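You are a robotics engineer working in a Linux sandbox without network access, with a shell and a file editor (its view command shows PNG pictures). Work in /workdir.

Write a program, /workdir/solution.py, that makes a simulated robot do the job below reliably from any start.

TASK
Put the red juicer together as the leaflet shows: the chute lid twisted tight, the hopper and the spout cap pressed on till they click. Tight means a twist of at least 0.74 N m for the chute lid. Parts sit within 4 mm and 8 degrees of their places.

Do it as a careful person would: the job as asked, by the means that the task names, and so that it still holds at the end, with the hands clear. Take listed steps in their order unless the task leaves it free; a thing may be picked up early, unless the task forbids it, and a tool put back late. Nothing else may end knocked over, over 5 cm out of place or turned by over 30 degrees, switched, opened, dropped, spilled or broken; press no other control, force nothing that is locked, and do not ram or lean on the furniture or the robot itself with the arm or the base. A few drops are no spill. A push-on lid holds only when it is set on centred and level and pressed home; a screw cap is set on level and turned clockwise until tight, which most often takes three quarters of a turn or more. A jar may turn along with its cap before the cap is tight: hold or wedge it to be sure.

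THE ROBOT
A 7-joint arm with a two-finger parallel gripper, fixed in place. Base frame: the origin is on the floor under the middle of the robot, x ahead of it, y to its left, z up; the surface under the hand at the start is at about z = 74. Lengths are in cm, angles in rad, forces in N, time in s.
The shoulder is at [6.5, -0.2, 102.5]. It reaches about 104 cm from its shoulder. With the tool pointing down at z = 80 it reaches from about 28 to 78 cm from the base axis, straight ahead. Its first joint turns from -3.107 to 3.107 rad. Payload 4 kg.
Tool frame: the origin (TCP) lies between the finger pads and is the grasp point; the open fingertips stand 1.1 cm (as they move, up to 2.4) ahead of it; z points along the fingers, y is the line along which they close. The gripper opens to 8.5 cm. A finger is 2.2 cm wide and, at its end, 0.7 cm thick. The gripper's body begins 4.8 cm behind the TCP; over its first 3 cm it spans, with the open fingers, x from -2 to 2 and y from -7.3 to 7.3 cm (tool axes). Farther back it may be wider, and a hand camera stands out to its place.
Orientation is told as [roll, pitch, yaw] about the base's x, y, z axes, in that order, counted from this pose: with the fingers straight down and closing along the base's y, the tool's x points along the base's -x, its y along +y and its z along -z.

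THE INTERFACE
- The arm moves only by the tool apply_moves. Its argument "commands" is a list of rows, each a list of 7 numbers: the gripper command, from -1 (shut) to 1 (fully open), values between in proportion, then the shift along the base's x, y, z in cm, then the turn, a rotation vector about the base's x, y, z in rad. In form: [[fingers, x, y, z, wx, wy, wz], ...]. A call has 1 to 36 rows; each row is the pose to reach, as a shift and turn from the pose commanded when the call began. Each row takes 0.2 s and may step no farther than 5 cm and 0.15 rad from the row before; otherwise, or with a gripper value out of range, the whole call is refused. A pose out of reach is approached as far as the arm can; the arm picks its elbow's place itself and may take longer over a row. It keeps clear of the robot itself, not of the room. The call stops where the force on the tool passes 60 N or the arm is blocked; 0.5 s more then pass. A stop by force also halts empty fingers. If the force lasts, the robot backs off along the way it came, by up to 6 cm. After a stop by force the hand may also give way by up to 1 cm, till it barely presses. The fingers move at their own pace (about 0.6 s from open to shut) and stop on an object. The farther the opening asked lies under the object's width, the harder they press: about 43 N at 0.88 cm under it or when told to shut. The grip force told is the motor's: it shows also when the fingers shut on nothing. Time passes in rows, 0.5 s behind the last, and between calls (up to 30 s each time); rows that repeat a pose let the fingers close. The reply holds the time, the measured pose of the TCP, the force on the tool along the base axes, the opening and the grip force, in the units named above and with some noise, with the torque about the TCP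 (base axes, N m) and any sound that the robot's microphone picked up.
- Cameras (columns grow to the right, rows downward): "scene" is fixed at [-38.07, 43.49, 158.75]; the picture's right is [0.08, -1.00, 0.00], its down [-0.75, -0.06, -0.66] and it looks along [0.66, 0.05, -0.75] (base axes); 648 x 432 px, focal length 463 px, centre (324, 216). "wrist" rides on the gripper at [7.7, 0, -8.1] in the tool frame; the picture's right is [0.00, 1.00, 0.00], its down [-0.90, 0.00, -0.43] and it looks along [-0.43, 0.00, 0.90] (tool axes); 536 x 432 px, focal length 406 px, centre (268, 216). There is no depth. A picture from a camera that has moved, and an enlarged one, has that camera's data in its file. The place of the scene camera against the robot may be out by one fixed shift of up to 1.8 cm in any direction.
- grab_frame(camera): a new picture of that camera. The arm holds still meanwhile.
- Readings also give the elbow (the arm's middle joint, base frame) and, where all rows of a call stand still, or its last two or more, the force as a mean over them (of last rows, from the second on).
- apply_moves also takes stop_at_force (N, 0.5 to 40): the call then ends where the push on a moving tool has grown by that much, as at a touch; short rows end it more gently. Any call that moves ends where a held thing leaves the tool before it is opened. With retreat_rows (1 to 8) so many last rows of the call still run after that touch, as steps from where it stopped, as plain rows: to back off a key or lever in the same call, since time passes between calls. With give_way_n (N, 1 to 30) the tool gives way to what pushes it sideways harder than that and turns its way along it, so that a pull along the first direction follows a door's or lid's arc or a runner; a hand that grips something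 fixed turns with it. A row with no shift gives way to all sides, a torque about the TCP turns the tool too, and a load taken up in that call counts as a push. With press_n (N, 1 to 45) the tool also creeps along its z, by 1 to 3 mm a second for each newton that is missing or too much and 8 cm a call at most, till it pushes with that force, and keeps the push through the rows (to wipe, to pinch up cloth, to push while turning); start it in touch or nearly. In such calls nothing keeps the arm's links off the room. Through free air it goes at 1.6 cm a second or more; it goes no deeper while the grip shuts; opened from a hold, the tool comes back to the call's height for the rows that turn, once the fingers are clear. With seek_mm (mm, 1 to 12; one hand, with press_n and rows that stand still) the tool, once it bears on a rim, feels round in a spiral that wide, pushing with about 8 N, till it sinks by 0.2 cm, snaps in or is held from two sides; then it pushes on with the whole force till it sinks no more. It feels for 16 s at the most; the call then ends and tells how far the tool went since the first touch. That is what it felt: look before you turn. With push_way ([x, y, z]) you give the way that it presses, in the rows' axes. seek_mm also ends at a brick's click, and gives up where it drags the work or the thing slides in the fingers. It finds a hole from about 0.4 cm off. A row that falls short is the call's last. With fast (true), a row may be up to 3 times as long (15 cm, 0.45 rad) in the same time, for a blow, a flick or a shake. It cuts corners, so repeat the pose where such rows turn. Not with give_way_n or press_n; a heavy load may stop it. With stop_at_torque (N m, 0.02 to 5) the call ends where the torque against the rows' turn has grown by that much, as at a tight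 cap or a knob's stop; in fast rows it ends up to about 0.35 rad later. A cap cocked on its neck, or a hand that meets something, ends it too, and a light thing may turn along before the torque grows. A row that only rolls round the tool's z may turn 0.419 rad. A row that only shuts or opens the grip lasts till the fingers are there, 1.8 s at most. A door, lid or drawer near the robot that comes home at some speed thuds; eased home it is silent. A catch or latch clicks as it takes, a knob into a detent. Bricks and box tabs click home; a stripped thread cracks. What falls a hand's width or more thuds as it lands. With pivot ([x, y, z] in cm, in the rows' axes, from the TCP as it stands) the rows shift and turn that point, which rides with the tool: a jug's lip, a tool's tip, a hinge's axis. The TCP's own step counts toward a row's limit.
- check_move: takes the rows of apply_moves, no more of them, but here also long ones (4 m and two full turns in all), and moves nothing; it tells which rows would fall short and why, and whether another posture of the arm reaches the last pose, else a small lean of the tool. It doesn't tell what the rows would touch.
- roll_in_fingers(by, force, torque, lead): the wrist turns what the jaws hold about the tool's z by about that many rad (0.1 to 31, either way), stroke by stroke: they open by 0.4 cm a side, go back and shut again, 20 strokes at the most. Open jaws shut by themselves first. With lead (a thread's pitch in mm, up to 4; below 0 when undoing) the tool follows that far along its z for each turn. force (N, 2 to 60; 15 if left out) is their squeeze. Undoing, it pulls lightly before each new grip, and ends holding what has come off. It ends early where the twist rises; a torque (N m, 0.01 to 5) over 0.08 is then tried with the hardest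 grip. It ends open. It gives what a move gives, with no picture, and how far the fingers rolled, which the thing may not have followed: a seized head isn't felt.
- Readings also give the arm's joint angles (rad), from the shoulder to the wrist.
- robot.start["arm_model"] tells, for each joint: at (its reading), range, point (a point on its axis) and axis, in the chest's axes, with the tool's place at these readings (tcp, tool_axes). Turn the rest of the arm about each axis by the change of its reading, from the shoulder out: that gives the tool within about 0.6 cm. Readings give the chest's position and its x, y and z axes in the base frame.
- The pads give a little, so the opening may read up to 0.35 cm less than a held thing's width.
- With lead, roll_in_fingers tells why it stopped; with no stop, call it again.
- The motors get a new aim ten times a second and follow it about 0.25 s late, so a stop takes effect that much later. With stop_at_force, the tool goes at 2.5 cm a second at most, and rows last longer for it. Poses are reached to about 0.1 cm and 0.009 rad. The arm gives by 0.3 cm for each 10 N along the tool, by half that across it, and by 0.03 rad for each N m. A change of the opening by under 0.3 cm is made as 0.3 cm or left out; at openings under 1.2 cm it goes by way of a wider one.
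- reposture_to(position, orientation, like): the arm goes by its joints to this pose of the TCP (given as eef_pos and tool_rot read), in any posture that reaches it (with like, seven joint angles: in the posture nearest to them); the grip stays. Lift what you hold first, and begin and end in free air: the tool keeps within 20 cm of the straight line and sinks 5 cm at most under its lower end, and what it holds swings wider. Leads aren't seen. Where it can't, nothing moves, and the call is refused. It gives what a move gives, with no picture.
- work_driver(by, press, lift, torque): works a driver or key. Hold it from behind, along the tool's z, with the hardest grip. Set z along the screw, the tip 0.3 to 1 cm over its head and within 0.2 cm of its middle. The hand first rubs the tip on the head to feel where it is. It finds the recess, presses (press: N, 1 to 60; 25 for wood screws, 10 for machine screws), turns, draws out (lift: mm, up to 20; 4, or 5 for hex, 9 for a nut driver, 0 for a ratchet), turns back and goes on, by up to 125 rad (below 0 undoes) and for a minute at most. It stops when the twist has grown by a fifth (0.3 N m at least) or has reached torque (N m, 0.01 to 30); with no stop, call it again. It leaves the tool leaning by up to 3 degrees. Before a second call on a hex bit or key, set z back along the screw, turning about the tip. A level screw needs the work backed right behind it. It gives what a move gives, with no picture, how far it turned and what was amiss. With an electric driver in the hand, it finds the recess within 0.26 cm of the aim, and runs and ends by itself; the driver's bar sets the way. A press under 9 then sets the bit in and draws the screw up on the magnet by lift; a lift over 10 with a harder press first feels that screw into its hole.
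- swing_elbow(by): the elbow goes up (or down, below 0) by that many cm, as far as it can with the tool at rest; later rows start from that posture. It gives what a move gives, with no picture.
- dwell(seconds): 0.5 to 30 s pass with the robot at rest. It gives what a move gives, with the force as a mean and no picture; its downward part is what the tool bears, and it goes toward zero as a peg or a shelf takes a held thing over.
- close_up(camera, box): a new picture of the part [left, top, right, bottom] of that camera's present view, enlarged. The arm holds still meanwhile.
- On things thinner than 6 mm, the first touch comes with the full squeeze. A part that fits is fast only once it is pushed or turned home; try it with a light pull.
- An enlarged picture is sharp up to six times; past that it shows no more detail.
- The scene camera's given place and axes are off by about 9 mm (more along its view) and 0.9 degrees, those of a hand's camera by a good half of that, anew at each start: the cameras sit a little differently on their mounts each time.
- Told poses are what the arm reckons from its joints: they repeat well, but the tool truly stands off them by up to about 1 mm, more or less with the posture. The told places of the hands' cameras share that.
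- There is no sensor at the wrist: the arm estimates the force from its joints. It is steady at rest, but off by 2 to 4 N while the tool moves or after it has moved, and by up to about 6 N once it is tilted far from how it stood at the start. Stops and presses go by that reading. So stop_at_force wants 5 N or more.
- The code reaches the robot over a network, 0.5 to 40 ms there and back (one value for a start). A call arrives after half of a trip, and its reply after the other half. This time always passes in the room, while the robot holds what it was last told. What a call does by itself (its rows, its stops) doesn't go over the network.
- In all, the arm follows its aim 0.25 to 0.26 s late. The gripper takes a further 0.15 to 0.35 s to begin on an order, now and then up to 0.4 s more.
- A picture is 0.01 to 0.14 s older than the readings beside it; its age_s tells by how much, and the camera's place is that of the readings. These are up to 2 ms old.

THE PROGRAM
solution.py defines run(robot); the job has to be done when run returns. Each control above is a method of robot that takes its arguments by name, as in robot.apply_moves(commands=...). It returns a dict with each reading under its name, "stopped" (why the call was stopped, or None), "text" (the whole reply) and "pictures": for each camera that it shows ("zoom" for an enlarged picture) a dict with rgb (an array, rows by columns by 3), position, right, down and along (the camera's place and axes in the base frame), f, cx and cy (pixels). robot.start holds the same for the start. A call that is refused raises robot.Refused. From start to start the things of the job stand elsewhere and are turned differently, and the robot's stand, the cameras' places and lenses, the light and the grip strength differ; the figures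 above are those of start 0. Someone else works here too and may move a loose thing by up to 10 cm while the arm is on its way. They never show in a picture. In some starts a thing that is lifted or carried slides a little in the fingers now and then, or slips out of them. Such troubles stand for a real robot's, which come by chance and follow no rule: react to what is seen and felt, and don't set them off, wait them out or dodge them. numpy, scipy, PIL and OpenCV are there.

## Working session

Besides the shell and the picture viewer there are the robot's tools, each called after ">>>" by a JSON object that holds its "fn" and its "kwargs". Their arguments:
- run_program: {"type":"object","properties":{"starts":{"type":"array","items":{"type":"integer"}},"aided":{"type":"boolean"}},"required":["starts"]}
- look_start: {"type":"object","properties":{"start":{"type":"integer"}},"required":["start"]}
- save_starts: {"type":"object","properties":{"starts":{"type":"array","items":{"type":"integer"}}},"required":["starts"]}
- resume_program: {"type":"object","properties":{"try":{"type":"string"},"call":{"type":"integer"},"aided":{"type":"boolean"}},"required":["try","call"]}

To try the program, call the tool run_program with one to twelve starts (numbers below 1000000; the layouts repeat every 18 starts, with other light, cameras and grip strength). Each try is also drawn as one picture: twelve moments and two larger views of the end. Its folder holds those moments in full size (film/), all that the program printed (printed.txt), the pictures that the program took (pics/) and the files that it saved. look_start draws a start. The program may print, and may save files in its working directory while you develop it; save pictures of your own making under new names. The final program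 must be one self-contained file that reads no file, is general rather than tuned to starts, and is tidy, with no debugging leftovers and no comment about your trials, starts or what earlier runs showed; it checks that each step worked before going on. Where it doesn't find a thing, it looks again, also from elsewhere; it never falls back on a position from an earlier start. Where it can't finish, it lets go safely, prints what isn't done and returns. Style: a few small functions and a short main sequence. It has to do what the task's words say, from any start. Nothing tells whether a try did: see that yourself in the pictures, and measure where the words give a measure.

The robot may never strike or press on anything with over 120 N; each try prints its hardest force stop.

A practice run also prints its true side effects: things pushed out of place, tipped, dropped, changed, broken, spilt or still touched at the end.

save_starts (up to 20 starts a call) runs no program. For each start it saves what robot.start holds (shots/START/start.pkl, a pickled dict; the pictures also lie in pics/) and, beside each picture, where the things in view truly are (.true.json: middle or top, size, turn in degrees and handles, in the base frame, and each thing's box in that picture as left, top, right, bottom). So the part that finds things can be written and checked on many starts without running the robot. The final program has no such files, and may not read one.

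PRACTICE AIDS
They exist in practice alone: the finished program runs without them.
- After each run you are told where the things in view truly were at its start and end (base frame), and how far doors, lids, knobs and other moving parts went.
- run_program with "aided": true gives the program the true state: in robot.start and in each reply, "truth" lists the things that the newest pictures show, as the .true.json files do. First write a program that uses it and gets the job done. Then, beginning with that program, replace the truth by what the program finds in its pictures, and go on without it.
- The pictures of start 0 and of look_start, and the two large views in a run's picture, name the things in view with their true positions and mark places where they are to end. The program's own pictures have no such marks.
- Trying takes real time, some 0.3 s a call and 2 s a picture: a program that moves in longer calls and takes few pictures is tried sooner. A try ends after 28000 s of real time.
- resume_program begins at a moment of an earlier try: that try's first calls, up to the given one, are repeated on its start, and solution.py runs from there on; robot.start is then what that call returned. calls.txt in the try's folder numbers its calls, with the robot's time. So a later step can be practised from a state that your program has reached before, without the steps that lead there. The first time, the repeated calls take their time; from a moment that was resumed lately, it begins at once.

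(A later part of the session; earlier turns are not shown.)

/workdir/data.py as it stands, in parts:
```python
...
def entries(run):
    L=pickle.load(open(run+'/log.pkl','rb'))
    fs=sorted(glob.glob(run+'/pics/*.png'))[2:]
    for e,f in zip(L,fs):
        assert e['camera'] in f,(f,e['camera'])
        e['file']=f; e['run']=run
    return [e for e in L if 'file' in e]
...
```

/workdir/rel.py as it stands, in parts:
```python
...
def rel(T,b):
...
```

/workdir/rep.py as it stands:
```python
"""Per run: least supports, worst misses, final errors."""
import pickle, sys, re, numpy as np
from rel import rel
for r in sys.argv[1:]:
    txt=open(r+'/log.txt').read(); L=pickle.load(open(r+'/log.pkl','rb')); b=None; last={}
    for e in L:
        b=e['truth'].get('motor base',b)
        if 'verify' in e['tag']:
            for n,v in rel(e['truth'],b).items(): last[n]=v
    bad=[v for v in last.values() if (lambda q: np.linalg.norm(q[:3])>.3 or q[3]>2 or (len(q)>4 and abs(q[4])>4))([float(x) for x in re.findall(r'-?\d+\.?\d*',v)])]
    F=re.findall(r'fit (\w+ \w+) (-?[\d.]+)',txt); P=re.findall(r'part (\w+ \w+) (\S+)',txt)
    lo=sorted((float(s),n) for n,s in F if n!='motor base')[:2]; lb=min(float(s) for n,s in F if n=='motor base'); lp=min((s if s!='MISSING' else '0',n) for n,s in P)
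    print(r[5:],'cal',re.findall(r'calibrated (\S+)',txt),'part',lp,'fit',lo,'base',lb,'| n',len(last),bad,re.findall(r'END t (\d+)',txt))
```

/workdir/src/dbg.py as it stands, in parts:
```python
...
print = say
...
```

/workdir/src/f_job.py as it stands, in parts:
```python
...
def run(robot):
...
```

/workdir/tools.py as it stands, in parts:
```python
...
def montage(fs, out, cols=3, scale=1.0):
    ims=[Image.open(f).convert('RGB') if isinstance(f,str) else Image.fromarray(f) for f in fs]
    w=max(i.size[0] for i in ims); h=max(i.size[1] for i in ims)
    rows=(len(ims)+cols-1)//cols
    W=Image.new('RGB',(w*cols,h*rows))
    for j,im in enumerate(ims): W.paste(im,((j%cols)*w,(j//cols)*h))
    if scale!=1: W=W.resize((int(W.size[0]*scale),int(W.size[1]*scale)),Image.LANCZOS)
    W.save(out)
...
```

```bash
cd /workdir; python rep.py runs/025*; for s in 38 55 56 60 61; do echo "#### $s"; grep -n -B9 "^Trying" runs/025_start$s/log.txt | cut -c1-215 | sed -E 's/ q [-0-9. ]+//' ; done
```

```text
025_start38 cal ['0.47'] part ('0.41', 'food pusher') fit [(0.18, 'chute lid'), (0.23, 'chute lid')] base 0.02 | n 12 [] ['748']
025_start55 cal ['0.48'] part ('0.45', 'cone strainer') fit [(0.37, 'spout cap'), (0.41, 'spout cap')] base 0.23 | n 12 [] ['628']
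025_start56 cal ['0.44'] part ('0.37', 'juice beaker') fit [(0.24, 'wiper cage'), (0.31, 'food pusher')] base 0.33 | n 12 ['scap -0.1,-0.3,0.0 t0'] ['549']
025_start59 cal ['0.53'] part ('0.41', 'shaft seal') fit [(0.47, 'cone strainer'), (0.47, 'feed hopper')] base 0.03 | n 12 [] ['563']
025_start60 cal ['0.55'] part ('0.39', 'froth sieve') fit [(-0.0, 'feed hopper'), (0.24, 'pulp beaker')] base 0.22 | n 12 ['scap -0.1,-0.3,0.0 t0'] ['552']
025_start61 cal ['0.52'] part ('0.44', 'cone strainer') fit [(0.49, 'spout cap'), (0.55, 'screw auger')] base 0.24 | n 12 [] ['646']
025_start62 cal ['0.52'] part ('0.45', 'juice beaker') fit [(0.4, 'feed hopper'), (0.47, 'food pusher')] base 0.31 | n 12 ['wcag -0.1,0.2,0.0 t0 y5'] ['564']
025_start63 cal ['0.44'] part ('0.41', 'juice beaker') fit [(0.43, 'food pusher'), (0.48, 'cone strainer')] base 0.28 | n 12 ['wcag -0.1,-0.1,0.0 t0 y5'] ['564']
025_start64 cal ['0.52'] part ('0.48', 'cone strainer') fit [(0.42, 'spout cap'), (0.44, 'food pusher')] base 0.32 | n 12 [] ['507']
025_start65 cal ['0.40'] part ('0.34', 'juice beaker') fit [(0.34, 'cone strainer'), (0.34, 'cone strainer')] base -0.03 | n 12 ['jbea -0.2,0.2,0.1 t0'] ['540']
025_start66 cal ['0.52'] part ('0.39', 'froth sieve') fit [(0.43, 'cone strainer'), (0.46, 'food pusher')] base 0.31 | n 12 [] ['498']
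025_start67 cal ['0.42'] part ('0.40', 'juice beaker') fit [(0.36, 'food pusher'), (0.4, 'spout cap')] base 0.32 | n 12 [] ['512']
#### 38
74- #46 apply 3 [41.12, 69.58, 82.21] [-0.004, 0.422, -2.583] F [1.3, 0.0, 1.0] T [0.03, 0.15, 0.17] w 7.92 35.2['mean force: [1.26, -0.12, 0.08]']
75- #47 apply 3 [41.19, 69.59, 84.12] [-0.004, 0.422, -2.583] F [1.6, 0.4, -2.2] T [0.09, 0.14, -0.12] w 7.92 34.2
76- #48 picture 17 fit set_in grip look
77-   fit juice beaker 0.73 miss [0.11 0.07 0.11] yaw 0 tilt 0
78- #49 apply 17 [27.46, 50.72, 84.7] [0.0, 0.421, 2.487] F [-0.4, 0.1, 0.0] T [0.07, -0.09, -0.03] w 7.92 34.9
79- #50 swing 10 [27.45, 50.73, 84.74] [0.002, 0.421, 2.487] F [0.3, 0.1, -1.0] T [0.02, 0.21, 0.13] w 7.92 34.5['out of reach, approached as far as the arm can: row 1']
80- #51 picture 18 fit set_in grip look
81-   fit juice beaker 0.77 miss [ 0.09 -0.07  0.06] yaw 0 tilt 0
82-   fit motor base 0.02 miss [-1.75  4.56  0.05] yaw 4 tilt 0
83:Trying again: the motor base has moved.
--
292- #187 apply 1 [30.04, 45.59, 93.76] [0.005, -0.003, -0.878] F [-0.6, 0.4, 0.7] T [0.06, -0.04, 0.01] w 2.37 35.1
293- #188 apply 7 [29.98, 45.75, 92.73] [0.003, -0.003, -0.883] F [-1.4, 1.8, 5.2] T [0.17, 0.01, 0.12] w 2.37 34.9
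294- #189 apply 2 [30.07, 45.61, 92.68] [0.003, -0.003, -0.883] F [-2.2, 1.8, 5.5] T [0.08, 0.01, 0.19] w 2.37 34.4
295- #190 apply 2 [30.15, 45.51, 92.69] [0.003, -0.003, -0.883] F [-1.7, 2.0, 4.7] T [0.11, 0.14, 0.15] w 2.37 34.5
296- #191 apply 2 [30.25, 45.41, 92.67] [0.003, -0.002, -0.883] F [-2.4, 2.4, 5.4] T [0.18, 0.22, 0.12] w 2.37 34.8
297- #192 apply 2 [30.39, 45.25, 92.7] [0.001, -0.002, -0.883] F [-2.0, 2.1, 4.3] T [-0.07, 0.23, -0.02] w 2.37 35.0
298- #193 apply 2 [30.46, 45.16, 92.7] [0.003, -0.002, -0.883] F [-1.7, 2.3, 4.9] T [-0.01, 0.19, -0.13] w 2.37 34.5
299- #194 apply 2 [30.55, 45.03, 92.73] [0.001, -0.002, -0.883] F [-2.0, 2.2, 4.2] T [0.13, 0.05, -0.01] w 2.37 34.8
300- #195 apply 2 [30.65, 44.97, 92.7] [0.003, 0.0, -0.881] F [-2.7, 2.4, 4.9] T [0.24, 0.21, -0.05] w 2.37 34.3
301:Trying again: the spout cap did not click.
--
473- #319 picture 83 fit set_in grip look
474-   fit chute lid 0.54 miss [ 0.08 -0.06  0.36] yaw 0 tilt 0
475- #320 apply 16 [37.41, 38.13, 108.13] [0.002, 0.559, -2.499] F [4.6, -1.2, 3.6] T [0.35, 0.14, 0.44] w 5.47 34.3
476- #321 apply 1 [37.23, 38.18, 107.63] [-0.01, 0.536, -2.497] F [3.8, 0.3, 2.2] T [0.34, 0.11, 0.43] w 5.47 34.6
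477- #322 apply 1 [37.26, 38.21, 107.64] [-0.01, 0.532, -2.505] F [1.9, 1.2, 1.1] T [0.32, 0.24, 0.15] w 5.47 35.0
478- #323 apply 1 [37.33, 38.1, 107.64] [-0.005, 0.536, -2.497] F [1.1, 0.7, 0.0] T [-0.09, 0.48, 0.08] w 5.47 34.4
479- #324 picture 84 fit set_in grip look
480-   fit chute lid 0.18 miss [-3.   -2.39  2.1 ] yaw 0 tilt 36
481-   fit chute lid 0.23 miss [-3.44 -2.72  2.32] yaw 0 tilt 36
482:Trying again: the chute lid does not sit right in the fingers.
#### 55
262- #189 apply 1 [23.84, 41.71, 94.61] [0.017, 0.243, 2.779] F [0.3, -1.2, -2.5] T [0.32, 0.08, -0.14] w 0.45 35.3
263- #190 apply 3 9 [23.82, 41.68, 93.6] [0.015, 0.241, 2.779] F [1.5, -1.6, -1.4] T [0.2, 0.08, 0.12] w 0.45 35.6
264- #191 apply 12 9 [23.82, 41.66, 93.55] [0.01, 0.239, 2.778] F [0.9, -0.3, 0.1] T [0.23, 0.26, -0.02] w 0.45 35.1["stopped in row 6: the force on the tool changed by as much as was
265- #192 apply 3 [23.85, 41.68, 94.55] [0.026, 0.246, 2.775] F [-0.5, -0.1, -2.2] T [-0.04, -0.18, 0.01] w 0.45 35.3
266- #193 apply 1 [24.15, 41.71, 94.5] [0.019, 0.246, 2.786] F [-1.7, -0.3, -2.0] T [-0.05, 0.12, -0.17] w 0.48 35.2
267- #194 apply 1 [24.16, 41.66, 94.55] [0.012, 0.243, 2.78] F [-3.1, 1.1, -2.7] T [-0.05, 0.24, -0.11] w 0.48 35.4
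268- #195 apply 3 9 [24.05, 41.69, 93.97] [0.009, 0.245, 2.775] F [-4.4, 0.3, 0.9] T [0.06, -0.02, 0.2] w 0.48 35.8
269- #196 apply 15 9 [24.11, 41.66, 93.59] [0.014, 0.238, 2.775] F [-3.1, -0.8, -0.3] T [0.14, -0.02, 0.16] w 0.48 35.4["stopped in row 7: the force on the tool changed by as much as 
270- #197 apply 2 [24.2, 41.67, 94.43] [0.028, 0.244, 2.781] F [-2.2, 0.8, -4.1] T [0.28, 0.24, 0.09] w 0.48 35.7
271:Trying again: the juicing bowl does not go into its seat.
#### 56
153- #97 picture 30 set_in grasp locate look
154-   fit shaft seal 0.65 miss [ 0.06  0.02 -0.  ] yaw 0 tilt 0
155-   fit feed hopper 0.63 miss [ 0.05  0.07 -0.01] yaw 0 tilt 0
156- #98 apply 3 [54.85, 30.25, 78.44] [0.009, 0.0, -2.536] F [0.2, 0.8, 1.3] T [-0.11, 0.02, -0.04] w 5.0 0.0
157- #99 apply 1 [54.86, 30.33, 78.43] [-0.003, 0.0, -2.536] F [1.2, 1.1, 1.5] T [-0.08, 0.18, 0.04] w 5.0 0.0
158- #100 picture 31 set_in grasp locate look
159-   fit shaft seal 0.68 miss [ 0.06  0.04 -0.  ] yaw 0 tilt 0
160- #101 apply 4 8 [54.8, 30.29, 76.52] [-0.003, 0.0, -2.536] F [-0.7, -0.7, 1.5] T [0.25, -0.13, -0.07] w 5.0 0.0
161- #102 apply 3 [54.8, 30.32, 76.52] [0.002, 0.005, -2.536] F [0.9, 0.3, 0.9] T [0.14, 0.07, 0.0] w 3.8 1.8['mean force: [0.18, 0.26, 0.9]', 'stopped in row 3: the held thing left t
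162:Trying again: the fingers missed the shaft seal.
#### 60
401- #268 apply 1 [46.49, 16.55, 88.82] [-0.002, -0.002, -2.321] F [1.6, 0.6, 1.3] T [-0.25, 0.09, 0.06] w 2.08 0.1
402- #269 apply 1 [46.58, 16.48, 88.81] [-0.002, -0.002, -2.312] F [1.3, 0.4, 0.9] T [-0.28, 0.05, 0.02] w 2.08 0.1
403- #270 picture 68 set_in grasp locate look
404-   fit feed hopper 0.79 miss [-0.07 -0.06  0.04] yaw 0 tilt 0
405-   fit motor base 0.53 miss [ 0.02 -0.07  0.06] yaw 0 tilt 0
406- #271 apply 3 [46.57, 16.54, 81.51] [-0.002, -0.002, -2.312] F [0.5, 0.9, 0.4] T [-0.26, -0.1, -0.07] w 2.08 0.1
407- #272 apply 1 [46.55, 16.53, 81.61] [0.0, -0.002, -2.312] F [0.9, 0.7, 1.0] T [-0.24, 0.04, -0.15] w 2.08 0.2
408- #273 picture 69 set_in grasp locate look
409-   fit feed hopper -0.00 miss [-2.95 -3.93 -0.07] yaw 0 tilt 0
410:Trying again: the feed hopper is not where it should be.
#### 61
408- #288 apply 14 9 [22.85, 37.63, 103.05] [-0.004, -0.003, -1.826] F [-0.4, 0.6, -0.6] T [0.04, -0.29, 0.02] w 5.48 31.9["stopped in row 6: the force on the tool changed by as much 
409- #289 apply 3 [22.6, 37.85, 104.07] [-0.003, -0.004, -1.828] F [-0.9, 0.4, -1.6] T [0.13, -0.18, -0.19] w 5.48 32.0
410- #290 apply 1 [22.9, 37.52, 104.03] [0.004, 0.005, -1.827] F [-0.3, 1.0, -2.2] T [-0.07, -0.1, -0.05] w 5.48 32.1
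411- #291 apply 3 9 [22.89, 37.62, 103.08] [0.002, -0.004, -1.825] F [-0.2, 3.4, 3.6] T [-0.29, 0.11, 0.0] w 5.48 32.1
412- #292 apply 14 9 [22.91, 37.67, 103.06] [0.004, 0.004, -1.825] F [-0.5, 1.9, -0.1] T [-0.15, -0.03, -0.02] w 5.48 31.9["stopped in row 6: the force on the tool changed by as much 
413- #293 apply 3 [22.8, 37.46, 104.06] [-0.003, -0.005, -1.828] F [-0.2, 2.2, -3.2] T [-0.26, 0.04, -0.04] w 5.48 32.6
414- #294 apply 1 [23.15, 37.56, 103.99] [-0.003, -0.007, -1.827] F [-0.8, 0.9, -2.8] T [-0.1, -0.15, -0.04] w 5.48 32.3
415- #295 apply 3 9 [23.23, 37.52, 103.94] [-0.005, 0.004, -1.827] F [-0.5, 0.3, -1.1] T [0.06, -0.16, 0.06] w 5.48 32.8["stopped in row 3: the force on the tool changed by as much as
416- #296 apply 1 [23.13, 37.54, 103.99] [0.004, 0.006, -1.827] F [-1.1, 1.0, -2.1] T [-0.04, -0.24, 0.05] w 5.48 32.4
417:Trying again: the chute lid does not go into its seat.
```

```bash
cd /workdir && f(){ sed -n "$2" runs/025_start$1/log.txt | sed -E 's/ q [-0-9. ]+//; s/"stopped in row ([0-9]+): the force.*/STOP\1/; s/ apply//' | cut -c1-170; }; echo "## 55"; grep -n "===== juicing\|Trying\|===== spout" runs/025_start55/log.txt; f 55 186,222p; echo "## 61";  grep -n "===== chute\|Trying\|===== feed" runs/025_start61/log.txt; f 61 340,378p
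```

```text
## 55
188:===== juicing bowl t 190.0 cpu 89
271:Trying again: the juicing bowl does not go into its seat.
329:===== spout cap t 359.6 cpu 126
   fit shaft seal 0.59 miss [0.09 0.02 0.05] yaw 0 tilt 0
   fit motor base 0.52 miss [ 0.03 -0.14  0.03] yaw 0 tilt 0
===== juicing bowl t 190.0 cpu 89
 #123 11 [4.42, 71.42, 89.52] [0.002, 0.197, -1.985] F [0.3, -1.5, 2.2] T [0.3, 0.01, 0.09] w 2.75 0.0
 #124 1 [4.48, 71.28, 89.62] [0.0, 0.218, -1.983] F [0.9, 0.2, 1.0] T [-0.14, 0.0, -0.06] w 2.75 0.1
 #125 1 [4.46, 71.28, 89.55] [-0.003, 0.206, -1.993] F [0.0, 0.1, 0.7] T [0.01, -0.22, -0.01] w 2.75 0.0
 #126 picture 35 set_in grasp locate look
   fit juicing bowl 0.69 miss [ 0.06 -0.05  0.01] yaw 0 tilt 0
   fit wiper cage 0.52 miss [-0.02 -0.05  0.  ] yaw 0 tilt 0
   fit cone strainer 0.61 miss [ 0.12 -0.03 -0.03] yaw 0 tilt 0
 #127 3 [4.86, 72.39, 84.59] [0.003, 0.211, -1.983] F [-0.3, -1.9, 1.2] T [0.2, -0.16, 0.07] w 2.75 0.0
 #128 1 [4.84, 72.37, 84.44] [0.003, 0.211, -1.983] F [0.1, -0.2, 1.4] T [0.22, -0.2, 0.14] w 2.75 0.1
 #129 picture 36 set_in grasp locate look
   fit juicing bowl 0.74 miss [ 0.08 -0.05  0.04] yaw 0 tilt 0
 #130 8 8 [5.17, 73.12, 80.71] [-0.004, 0.206, -1.984] F [0.7, -1.1, 0.7] T [0.34, 0.0, 0.05] w 2.75 0.1
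 #131 3 [5.14, 73.11, 80.72] [-0.003, 0.204, -1.983] F [-0.4, -0.8, 1.6] T [0.03, -0.28, 0.28] w 0.45 35.7['mean force: [0.01, -0.92, 1.25]']
 #132 3 [5.14, 73.07, 82.73] [0.0, 0.204, -1.983] F [-0.5, -0.4, -2.6] T [-0.02, -0.17, 0.04] w 0.45 35.1
 #133 picture 37 fit set_in grip look
   fit juicing bowl 0.73 miss [ 0.09 -0.07 -0.01] yaw 1 tilt 1
 #134 16 [24.01, 41.84, 98.86] [0.012, 0.206, 2.779] F [1.1, -0.7, -1.9] T [0.07, 0.08, -0.11] w 0.48 35.3
 #135 1 [23.92, 41.7, 98.8] [0.01, 0.213, 2.77] F [0.4, 0.0, -1.9] T [0.02, 0.1, -0.13] w 0.48 36.0
 #136 1 [23.95, 41.71, 98.84] [0.005, 0.208, 2.777] F [0.4, -0.2, -2.2] T [0.0, -0.17, -0.22] w 0.48 35.9
 #137 1 [24.0, 41.68, 98.83] [0.017, 0.202, 2.771] F [0.2, 0.1, -0.3] T [-0.04, 0.07, -0.14] w 0.48 35.6
 #138 picture 38 fit set_in grip look
   fit juicing bowl 0.46 miss [ 0.12 -0.28  0.59] yaw -1 tilt 5
   fit motor base 0.24 miss [ 0.03 -0.13  0.07] yaw 0 tilt 0
 #139 1 [24.0, 41.91, 98.81] [0.021, 0.241, 2.779] F [-1.3, -0.2, -2.7] T [-0.1, -0.37, 0.12] w 0.48 35.5
 #140 13 5.5 [24.0, 41.81, 95.04] [0.012, 0.244, 2.777] F [-0.3, -0.6, -1.5] T [-0.02, -0.05, 0.06] w 0.48 35.4[STOP11
 #141 3 [24.06, 42.01, 96.03] [0.016, 0.243, 2.777] F [0.7, -0.2, -2.6] T [-0.01, -0.04, -0.15] w 0.48 35.0
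 #142 1 [23.96, 41.91, 96.07] [0.016, 0.243, 2.779] F [0.5, -0.3, -2.8] T [-0.16, -0.03, -0.07] w 0.48 35.5
 #143 7 9 [23.94, 41.82, 95.05] [0.016, 0.244, 2.777] F [1.0, -0.2, -2.0] T [-0.04, 0.03, 0.04] w 0.48 35.3[STOP5
 #144 2 [24.12, 41.92, 96.0] [0.019, 0.243, 2.779] F [-0.4, 0.1, -2.7] T [-0.04, 0.0, -0.13] w 0.48 35.5
 #145 6 9 [24.07, 41.9, 95.04] [0.019, 0.245, 2.779] F [0.1, -0.3, -0.7] T [0.02, -0.06, 0.03] w 0.48 35.9[STOP5
 #146 3 [24.17, 41.98, 95.99] [0.019, 0.243, 2.779] F [-0.1, 0.4, -3.2] T [-0.13, -0.01, -0.1] w 0.48 34.8
 #147 1 [24.04, 42.06, 96.03] [0.019, 0.243, 2.779] F [0.1, -0.7, -2.4] T [-0.01, -0.01, -0.04] w 0.48 35.3
 #148 6 9 [24.01, 41.94, 95.0] [0.012, 0.246, 2.777] F [-0.3, -1.0, -1.2] T [0.05, -0.21, -0.09] w 0.48 35.6[STOP5
 #149 3 [24.2, 42.13, 96.01] [0.019, 0.243, 2.777] F [-1.0, -0.6, -1.8] T [-0.04, -0.02, -0.19] w 0.48 35.7
## 61
346:===== chute lid t 345.1 cpu 111
417:Trying again: the chute lid does not go into its seat.
529:===== feed hopper t 561.3 cpu 158
   lowered screw auger [0.03 0.03 0.09]
 #230 3 [23.0, 37.77, 96.94] [0.004, 0.003, -2.354] F [-0.7, 1.9, -0.8] T [-0.14, -0.05, -0.11] w 3.08 0.1['mean force: [-0.67, 1.91, -0.84]']
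 #231 7 [22.93, 37.71, 106.58] [0.004, 0.003, -2.354] F [-0.6, 0.5, -1.3] T [0.0, 0.04, -0.18] w 3.08 0.1
 #232 picture 59 set_in verify locate look
   fit screw auger 0.59 miss [0.11 0.09 0.13] yaw 0 tilt 0
   fit motor base 0.43 miss [ 0.14 -0.    0.08] yaw -0 tilt 0
===== chute lid t 345.1 cpu 111
 #233 14 [56.84, 15.22, 92.35] [-0.005, 0.005, -1.716] F [-1.4, 0.6, -0.4] T [0.01, -0.11, -0.09] w 7.59 0.1
 #234 1 [56.84, 15.27, 92.48] [-0.004, -0.004, -1.717] F [-0.9, 2.0, -0.6] T [-0.18, -0.12, -0.17] w 7.59 0.0
 #235 picture 60 set_in grasp locate look
   fit chute lid 0.71 miss [0.04 0.05 0.01] yaw 0 tilt 0
   fit feed hopper 0.72 miss [ 0.05  0.1  -0.  ] yaw 0 tilt 0
 #236 2 [56.88, 15.26, 87.89] [0.005, -0.003, -1.709] F [0.1, 1.2, -0.9] T [-0.13, 0.1, -0.07] w 7.59 0.1
 #237 picture 61 set_in grasp locate look
   fit chute lid 0.70 miss [0.05 0.03 0.02] yaw 0 tilt 0
 #238 9 8 [56.79, 15.25, 83.42] [0.005, 0.002, -1.714] F [0.0, 1.5, -0.5] T [-0.26, -0.12, -0.21] w 7.59 0.1
 #239 3 [56.79, 15.23, 83.52] [0.005, 0.002, -1.714] F [0.1, 1.0, -0.2] T [-0.21, 0.03, -0.15] w 5.57 33.8['mean force: [0.15, 1.02, -0.43]']
 #240 3 [56.82, 15.24, 85.57] [0.005, 0.002, -1.714] F [-1.0, 1.2, -0.7] T [-0.06, 0.0, -0.25] w 5.57 33.0
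 #241 picture 62 fit set_in grip look
   fit chute lid 0.78 miss [0.04 0.08 0.02] yaw 0 tilt 0
 #242 16 [23.04, 37.83, 107.79] [-0.005, 0.002, -1.824] F [-0.5, 0.9, -1.0] T [0.06, 0.01, -0.24] w 5.52 32.8
 #243 picture 63 fit set_in grip look
   fit chute lid 0.75 miss [0.06 0.15 0.1 ] yaw 0 tilt 1
   fit motor base 0.47 miss [ 0.12  0.04 -0.06] yaw -0 tilt 0
 #244 13 5.5 [23.02, 37.8, 103.99] [-0.004, 0.0, -1.833] F [-1.2, 0.7, -0.1] T [-0.07, -0.26, -0.04] w 5.48 32.5[STOP12
 #245 3 [22.99, 37.78, 105.02] [0.002, 0.002, -1.825] F [-0.7, 1.3, -1.7] T [0.06, -0.06, -0.19] w 5.48 32.4
 #246 6 9 [23.03, 37.74, 103.11] [0.002, 0.0, -1.825] F [-0.8, 0.1, -2.2] T [0.02, -0.16, -0.04] w 5.48 32.6[STOP6
 #247 3 [23.05, 37.86, 104.18] [0.003, 0.0, -1.825] F [-0.6, 1.1, -2.2] T [-0.1, 0.0, -0.07] w 5.48 32.5
 #248 1 [23.13, 37.76, 104.08] [-0.005, -0.002, -1.835] F [-0.7, 1.1, -1.8] T [0.02, 0.27, -0.03] w 5.48 32.5
 #249 1 [23.12, 37.76, 104.06] [0.003, 0.0, -1.826] F [-0.6, 1.7, -2.2] T [-0.09, 0.01, -0.17] w 5.48 32.7
 #250 4 9 [23.14, 37.75, 103.11] [0.0, 0.002, -1.826] F [-2.2, -1.3, 4.4] T [-0.05, -0.02, 0.01] w 5.48 32.4
 #251 14 9 [23.16, 37.79, 103.12] [-0.002, 0.0, -1.827] F [-3.1, -0.5, 1.0] T [-0.09, -0.02, -0.14] w 5.48 32.6[STOP6
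 #252 2 [23.25, 37.89, 104.11] [0.004, 0.0, -1.826] F [-0.6, 1.5, -2.1] T [0.11, -0.21, -0.09] w 5.48 32.7
 #253 1 [23.1, 37.89, 104.04] [0.004, 0.0, -1.826] F [-0.1, 1.5, -2.1] T [0.09, -0.06, 0.03] w 5.48 32.4
 #254 3 9 [23.09, 37.88, 103.16] [-0.002, 0.0, -1.826] F [-2.3, -0.8, 3.6] T [0.09, -0.16, -0.06] w 5.48 32.4
 #255 15 9 [23.06, 37.84, 103.12] [0.0, 0.005, -1.825] F [-1.4, 0.4, -0.5] T [-0.05, -0.05, 0.04] w 5.48 32.4[STOP6
 #256 2 [23.07, 37.93, 104.14] [-0.007, -0.004, -1.825] F [-0.5, 0.7, -2.0] T [-0.03, 0.03, -0.21] w 5.48 32.4
 #257 1 [22.97, 37.91, 104.08] [0.001, -0.003, -1.834] F [-0.2, 0.7, -1.7] T [-0.06, 0.12, -0.17] w 5.48 32.6
 #258 4 9 [23.0, 37.89, 103.16] [0.002, 0.002, -1.826] F [-1.2, -1.6, 5.6] T [0.05, -0.16, -0.05] w 5.48 32.6
```

```bash
cd /workdir && export OMP_NUM_THREADS=1; f(){ sed -n "$2" runs/025_start$1/log.txt | sed -E 's/ q [-0-9. ]+//; s/"stopped in row ([0-9]+): the force.*/STOP\1/; s/ apply//' | cut -c1-150; }; f 61 '418,470p' | grep -v "picture\| 1 \[" | tail -24; cat > v.py <<'E'
from lab import *
from rel import rel
def show(run,lo,hi):
    out=[]
    for e in entries(run):
        if lo<=e['call']<=hi and e['tag'][-2] in ('grip','locate'):
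            t=e['truth'].get(e['name']); print(run[-2:],e['call'],e['tag'][-3:-1],t and (t['centre'],t['tilt'],t['yaw']),' | '.join(rel(e['truth'],e['truth']['motor base']).values()) if 'motor base' in e['truth'] else ''); out.append(e)
    return out
a=show('runs/025_start61',205,345); b=show('runs/025_start55',130,240); c=show('runs/025_start38',305,330)
montage([a[[e['call'] for e in a].index(243)]['file'],b[0]['file'],b[1]['file'],c[-3]['file'],c[-2]['file'],c[-1]['file']],'pics/r25.png',3,0.8)
E
python v.py
```

```text
 #298 11 6 [56.78, 15.13, 84.27] [0.005, 0.002, -1.719] F [-0.8, 1.4, 0.5] T [0.13, -0.06, 0.03] w 5.48 32.2[STOP9
 #299 3 [56.8, 15.24, 84.24] [0.005, -0.007, -1.719] F [-0.1, 0.8, -0.6] T [0.13, -0.05, -0.06] w 6.75 0.1['mean force: [-0.27, 0.95, -0.4]']
 #300 8 [56.81, 15.27, 95.41] [0.005, -0.005, -1.719] F [-0.6, 1.4, -0.6] T [-0.01, -0.03, -0.07] w 6.75 0.0
 #301 14 [43.2, 15.18, 109.33] [-0.002, 0.401, -2.749] F [-0.3, 0.9, -0.9] T [0.04, -0.02, -0.21] w 8.51 0.0
 #305 7 [58.96, 30.54, 109.53] [0.002, 0.396, -2.615] F [-0.2, 1.9, -1.0] T [-0.18, 0.1, -0.21] w 8.51 0.0
 #310 9 [36.16, 50.37, 109.4] [0.003, 0.405, -2.114] F [0.6, 2.4, -0.3] T [-0.13, 0.22, -0.16] w 8.51 0.1
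 #312 9 [15.05, 72.01, 109.56] [-0.002, 0.398, -1.689] F [0.6, 2.1, -1.1] T [-0.13, 0.27, -0.04] w 8.51 0.0
 #317 6 [1.14, 57.8, 109.33] [0.005, 0.403, -1.484] F [0.3, 2.0, 0.0] T [0.05, 0.13, -0.09] w 8.51 0.1
 #322 9 [22.28, 35.99, 109.49] [-0.005, 0.403, -1.997] F [-0.2, 2.7, -1.6] T [-0.1, 0.2, -0.26] w 8.51 0.0
   juicer miss [-0.05 -0.06  0.05] yaw 1 tilt 0
   part chute lid 0.64 miss [0.16 0.   0.  ] yaw 0 tilt 0
   part feed hopper 0.70 miss [0.08 0.06 0.  ] yaw 0 tilt 0
   part food pusher 0.47 miss [0.09 0.   0.  ] yaw 0 tilt 0
 #326 15 [56.93, 15.46, 92.51] [0.0, -0.005, -1.716] F [-0.4, 1.1, -0.8] T [-0.01, 0.01, -0.17] w 7.63 0.1
   fit chute lid 0.71 miss [ 0.2   0.02 -0.  ] yaw 0 tilt 0
   fit feed hopper 0.71 miss [ 0.13  0.07 -0.  ] yaw 0 tilt 0
 #331 2 [56.8, 15.3, 87.86] [0.002, -0.006, -1.724] F [-0.4, 1.6, -0.3] T [-0.14, -0.11, -0.19] w 7.63 0.1
   fit chute lid 0.70 miss [0.1  0.01 0.  ] yaw 0 tilt 0
 #334 9 8 [56.94, 15.36, 83.48] [0.002, 0.005, -1.715] F [-1.1, 1.4, -1.0] T [-0.19, -0.05, 0.06] w 7.63 0.1
 #335 3 [56.93, 15.35, 83.45] [0.0, 0.004, -1.715] F [-0.4, 0.7, -1.3] T [-0.04, 0.02, 0.05] w 5.48 34.2['mean force: [-0.81, 0.97, -1.08]']
 #336 3 [56.95, 15.36, 85.48] [0.0, 0.005, -1.715] F [0.1, 0.8, -2.2] T [0.11, 0.08, -0.14] w 5.48 33.4
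   fit chute lid 0.78 miss [0.04 0.04 0.08] yaw 0 tilt 0
 #338 17 [22.82, 37.68, 107.86] [-0.007, -0.002, -1.815] F [-1.1, 0.1, -1.0] T [0.08, -0.02, -0.11] w 5.48 33.8
   fit chute lid 0.73 miss [0.11 0.15 0.08] yaw 0 tilt 1
61 209 ['set_in', 'grip'] ([22.9, 37.8, 98.1], 0, 167.0) jbea -0.1,0.0,0.1 t0 | pbea -0.1,-0.0,0.1 t0 | fsie 0.1,0.1,0.0 t0 | ssea 0.0,0.0,0.0 t0 | jbow 0.1,-0.0,0.0 t0 y0 | scap 0.1,0.1,0.0 t0 | wcag -0.1,0.1,0.0 t0 y0 | cstr -0.1,0.1,7.7 t0
61 213 ['verify', 'locate'] ([23.1, 37.6, 90.4], 0, 165.0) jbea -0.1,0.0,0.1 t0 | pbea -0.1,-0.0,0.1 t0 | fsie 0.1,0.1,0.0 t0 | ssea 0.1,-0.0,0.0 t0 | jbow 0.1,-0.0,0.0 t0 y0 | scap 0.1,0.1,0.0 t0 | wcag -0.1,0.1,0.0 t0 y0 | cstr 0.2,0.1,0.0 t0
61 217 ['grasp', 'locate'] ([49.1, 29.6, 78.4], 0, 106.0) jbea -0.1,0.0,0.1 t0 | pbea -0.1,-0.0,0.1 t0 | fsie 0.1,0.1,0.0 t0 | ssea 0.1,-0.0,0.0 t0 | jbow 0.1,-0.0,0.0 t0 y0 | scap 0.1,0.1,0.0 t0 | wcag -0.1,0.1,0.0 t0 y0 | cstr 0.2,0.1,0.0 t0
61 220 ['grasp', 'locate'] ([49.1, 29.6, 78.4], 0, 106.0) jbea -0.1,0.0,0.1 t0 | pbea -0.1,-0.0,0.1 t0 | fsie 0.1,0.1,0.0 t0 | ssea 0.1,-0.0,0.0 t0 | jbow 0.1,-0.0,0.0 t0 y0 | scap 0.1,0.1,0.0 t0 | wcag -0.1,0.1,0.0 t0 y0 | cstr 0.2,0.1,0.0 t0
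61 224 ['set_in', 'grip'] ([49.1, 29.6, 80.5], 0, 106.0) jbea -0.1,0.0,0.1 t0 | pbea -0.1,-0.0,0.1 t0 | fsie 0.1,0.1,0.0 t0 | ssea 0.1,-0.0,0.0 t0 | jbow 0.1,-0.0,0.0 t0 y0 | scap 0.1,0.1,0.0 t0 | wcag -0.1,0.1,0.0 t0 y0 | cstr 0.2,0.1,0.0 t0
61 227 ['set_in', 'grip'] ([22.9, 37.7, 99.7], 0, 110.0) jbea -0.1,0.0,0.1 t0 | pbea -0.1,-0.0,0.1 t0 | fsie 0.1,0.1,0.0 t0 | ssea 0.1,-0.0,0.0 t0 | jbow 0.1,-0.0,0.0 t0 y0 | scap 0.1,0.1,0.0 t0 | wcag -0.1,0.1,0.0 t0 y0 | cstr 0.2,0.1,0.0 t0 | saug 0.0,0.0,7.3 t0
61 232 ['verify', 'locate'] ([22.9, 37.7, 92.4], 0, 110.0) jbea -0.1,0.0,0.1 t0 | pbea -0.1,-0.0,0.1 t0 | fsie 0.1,0.1,0.0 t0 | ssea 0.1,-0.0,0.0 t0 | jbow 0.1,-0.0,0.0 t0 y0 | scap 0.1,0.1,0.0 t0 | wcag -0.1,0.1,0.0 t0 y0 | cstr 0.2,0.1,0.0 t0 | saug 0.0,0.0,0.0 t0
61 235 ['grasp', 'locate'] ([56.8, 15.2, 79.6], 0, 40.0) jbea -0.1,0.0,0.1 t0 | pbea -0.1,-0.0,0.1 t0 | fsie 0.1,0.1,0.0 t0 | ssea 0.1,-0.0,0.0 t0 | jbow 0.1,-0.0,0.0 t0 y0 | scap 0.1,0.1,0.0 t0 | wcag -0.1,0.1,0.0 t0 y0 | cstr 0.2,0.1,0.0 t0 | saug 0.0,0.0,0.0 t0
61 237 ['grasp', 'locate'] ([56.8, 15.2, 79.6], 0, 40.0) jbea -0.1,0.0,0.1 t0 | pbea -0.1,-0.0,0.1 t0 | fsie 0.1,0.1,0.0 t0 | ssea 0.1,-0.0,0.0 t0 | jbow 0.1,-0.0,0.0 t0 y0 | scap 0.1,0.1,0.0 t0 | wcag -0.1,0.1,0.0 t0 y0 | cstr 0.2,0.1,0.0 t0 | saug 0.0,0.0,0.0 t0
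61 241 ['set_in', 'grip'] ([56.8, 15.2, 81.7], 0, 40.0) jbea -0.1,0.0,0.1 t0 | pbea -0.1,-0.0,0.1 t0 | fsie 0.1,0.1,0.0 t0 | ssea 0.1,-0.0,0.0 t0 | jbow 0.1,-0.0,0.0 t0 y0 | scap 0.1,0.1,0.0 t0 | wcag -0.1,0.1,0.0 t0 y0 | cstr 0.2,0.1,0.0 t0 | saug 0.0,0.0,0.0 t0
61 243 ['set_in', 'grip'] ([23.0, 37.8, 103.7], 1, 31.0) jbea -0.1,0.0,0.1 t0 | pbea -0.1,-0.0,0.1 t0 | fsie 0.1,0.1,0.0 t0 | ssea 0.1,-0.0,0.0 t0 | jbow 0.1,-0.0,0.0 t0 y0 | scap 0.1,0.1,0.0 t0 | wcag -0.1,0.1,0.0 t0 y0 | cstr 0.2,0.1,0.0 t0 | saug 0.0,0.0,0.0 t0 | clid 0.0,0.1,5.6 t1
61 330 ['grasp', 'locate'] ([56.7, 15.3, 79.6], 0, 37.0) jbea -0.1,0.0,0.1 t0 | pbea -0.1,-0.0,0.1 t0 | fsie 0.1,0.1,0.0 t0 | ssea 0.1,-0.1,0.0 t0 | jbow -0.0,-0.2,0.0 t0 y2 | scap 0.0,-0.5,0.0 t0 | wcag -0.1,-0.2,0.0 t0 y3 | cstr 0.1,-0.2,0.0 t0 | saug 0.0,0.0,0.0 t0
61 333 ['grasp', 'locate'] ([56.7, 15.3, 79.6], 0, 37.0) jbea -0.1,0.0,0.1 t0 | pbea -0.1,-0.0,0.1 t0 | fsie 0.1,0.1,0.0 t0 | ssea 0.1,-0.1,0.0 t0 | jbow -0.0,-0.2,0.0 t0 y2 | scap 0.0,-0.5,0.0 t0 | wcag -0.1,-0.2,0.0 t0 y3 | cstr 0.1,-0.2,0.0 t0 | saug 0.0,0.0,0.0 t0
61 337 ['set_in', 'grip'] ([56.9, 15.3, 81.6], 0, 37.0) jbea -0.1,0.0,0.1 t0 | pbea -0.1,-0.0,0.1 t0 | fsie 0.1,0.1,0.0 t0 | ssea 0.1,-0.1,0.0 t0 | jbow -0.0,-0.2,0.0 t0 y2 | scap 0.0,-0.5,0.0 t0 | wcag -0.1,-0.2,0.0 t0 y3 | cstr 0.1,-0.2,0.0 t0 | saug 0.0,0.0,0.0 t0
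61 340 ['set_in', 'grip'] ([22.8, 37.5, 104.0], 1, 32.0) jbea -0.1,0.0,0.1 t0 | pbea -0.1,-0.0,0.1 t0 | fsie 0.1,0.1,0.0 t0 | ssea 0.1,-0.1,0.0 t0 | jbow -0.0,-0.2,0.0 t0 y2 | scap 0.0,-0.5,0.0 t0 | wcag -0.1,-0.2,0.0 t0 y3 | cstr 0.1,-0.2,0.0 t0 | saug 0.0,0.0,0.0 t0 | clid 0.1,-0.2,5.9 t1
61 345 ['verify', 'locate'] ([22.8, 37.6, 98.4], 0, 31.0) jbea -0.1,0.0,0.1 t0 | pbea -0.1,-0.0,0.1 t0 | fsie 0.1,0.1,0.0 t0 | ssea 0.1,-0.1,0.0 t0 | jbow 0.1,-0.1,0.0 t0 y2 | scap 0.0,-0.5,0.0 t0 | wcag 0.0,-0.3,0.0 t0 y3 | cstr 0.1,-0.1,0.0 t0 | saug 0.1,-0.1,0.0 t0 | clid 0.0,-0.1,0.3 t0
55 133 ['set_in', 'grip'] ([0.2, 75.6, 79.7], 1, 41.0) jbea 0.1,-0.1,0.1 t0 | pbea 0.1,0.1,0.1 t0 | fsie 0.1,-0.1,0.0 t0 | ssea 0.1,-0.1,0.0 t0
55 138 ['set_in', 'grip'] ([26.0, 46.7, 95.3], 5, -45.0) jbea 0.1,-0.1,0.1 t0 | pbea 0.1,0.1,0.1 t0 | fsie 0.1,-0.1,0.0 t0 | ssea 0.1,-0.1,0.0 t0 | jbow -0.1,-0.2,5.2 t5 y1
55 222 ['grasp', 'locate'] ([-0.2, 75.2, 77.6], 0, 47.0) jbea 0.1,-0.1,0.1 t0 | pbea 0.1,0.1,0.1 t0 | fsie 0.1,-0.1,0.0 t0 | ssea -0.1,-0.1,0.0 t0
55 224 ['grasp', 'locate'] ([-0.2, 75.2, 77.6], 0, 47.0) jbea 0.1,-0.1,0.1 t0 | pbea 0.1,0.1,0.1 t0 | fsie 0.1,-0.1,0.0 t0 | ssea -0.1,-0.1,0.0 t0
55 228 ['set_in', 'grip'] ([0.1, 75.6, 79.6], 1, 42.0) jbea 0.1,-0.1,0.1 t0 | pbea 0.1,0.1,0.1 t0 | fsie 0.1,-0.1,0.0 t0 | ssea -0.1,-0.1,0.0 t0
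55 230 ['set_in', 'grip'] ([26.2, 46.7, 95.6], 0, -46.0) jbea 0.1,-0.1,0.1 t0 | pbea 0.1,0.1,0.1 t0 | fsie 0.1,-0.1,0.0 t0 | ssea -0.1,-0.1,0.0 t0 | jbow 0.0,-0.0,5.5 t0 y0
55 235 ['verify', 'locate'] ([26.2, 46.8, 90.1], 0, -46.0) jbea 0.1,-0.1,0.1 t0 | pbea 0.1,0.1,0.1 t0 | fsie 0.1,-0.1,0.0 t0 | ssea -0.1,-0.1,0.0 t0 | jbow -0.1,0.0,0.0 t0 y0
55 238 ['grasp', 'locate'] ([8.5, 50.0, 75.0], 0, 54.0) jbea 0.1,-0.1,0.1 t0 | pbea 0.1,0.1,0.1 t0 | fsie 0.1,-0.1,0.0 t0 | ssea -0.1,-0.1,0.0 t0 | jbow -0.1,0.0,0.0 t0 y0
38 308 ['verify', 'locate'] ([36.8, 37.7, 92.6], 3, 50.0) jbea 0.1,-0.0,0.1 t0 | pbea -0.0,0.1,0.1 t0 | fsie 0.1,-0.1,0.0 t0 | ssea 0.0,0.0,0.1 t4 | jbow 0.1,0.0,0.0 t0 y-3 | scap 0.0,0.5,0.0 t0 | wcag -0.0,0.1,0.0 t0 y-3 | cstr 0.3,0.3,0.2 t3 | saug 0.0,0.2,0.2 t3
38 313 ['grasp', 'locate'] ([72.2, 47.7, 79.6], 0, 81.0) jbea 0.1,-0.0,0.1 t0 | pbea -0.0,0.1,0.1 t0 | fsie 0.1,-0.1,0.0 t0 | ssea 0.0,0.0,0.1 t4 | jbow 0.1,0.0,0.0 t0 y-3 | scap 0.0,0.5,0.0 t0 | wcag -0.0,0.1,0.0 t0 y-3 | cstr 0.3,0.3,0.2 t3 | saug 0.0,0.2,0.2 t3
38 315 ['grasp', 'locate'] ([72.2, 47.7, 79.6], 0, 81.0) jbea 0.1,-0.0,0.1 t0 | pbea -0.0,0.1,0.1 t0 | fsie 0.1,-0.1,0.0 t0 | ssea 0.0,0.0,0.1 t4 | jbow 0.1,0.0,0.0 t0 y-3 | scap 0.0,0.5,0.0 t0 | wcag -0.0,0.1,0.0 t0 y-3 | cstr 0.3,0.3,0.2 t3 | saug 0.0,0.2,0.2 t3
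38 319 ['set_in', 'grip'] ([72.2, 47.7, 81.7], 0, 81.0) jbea 0.1,-0.0,0.1 t0 | pbea -0.0,0.1,0.1 t0 | fsie 0.1,-0.1,0.0 t0 | ssea 0.0,0.0,0.1 t4 | jbow 0.1,0.0,0.0 t0 y-3 | scap 0.0,0.5,0.0 t0 | wcag -0.0,0.1,0.0 t0 y-3 | cstr 0.3,0.3,0.2 t3 | saug 0.0,0.2,0.2 t3
38 324 ['set_in', 'grip'] ([39.5, 39.8, 102.1], 36, 88.0) jbea 0.1,-0.0,0.1 t0 | pbea -0.0,0.1,0.1 t0 | fsie 0.1,-0.1,0.0 t0 | ssea 0.1,0.1,0.0 t0 | jbow 0.1,0.0,0.0 t0 y-3 | scap 0.1,0.5,0.0 t0 | wcag -0.0,0.1,0.0 t0 y-3 | cstr 0.1,0.1,0.0 t0 | saug -0.1,-0.1,0.0 t0
```

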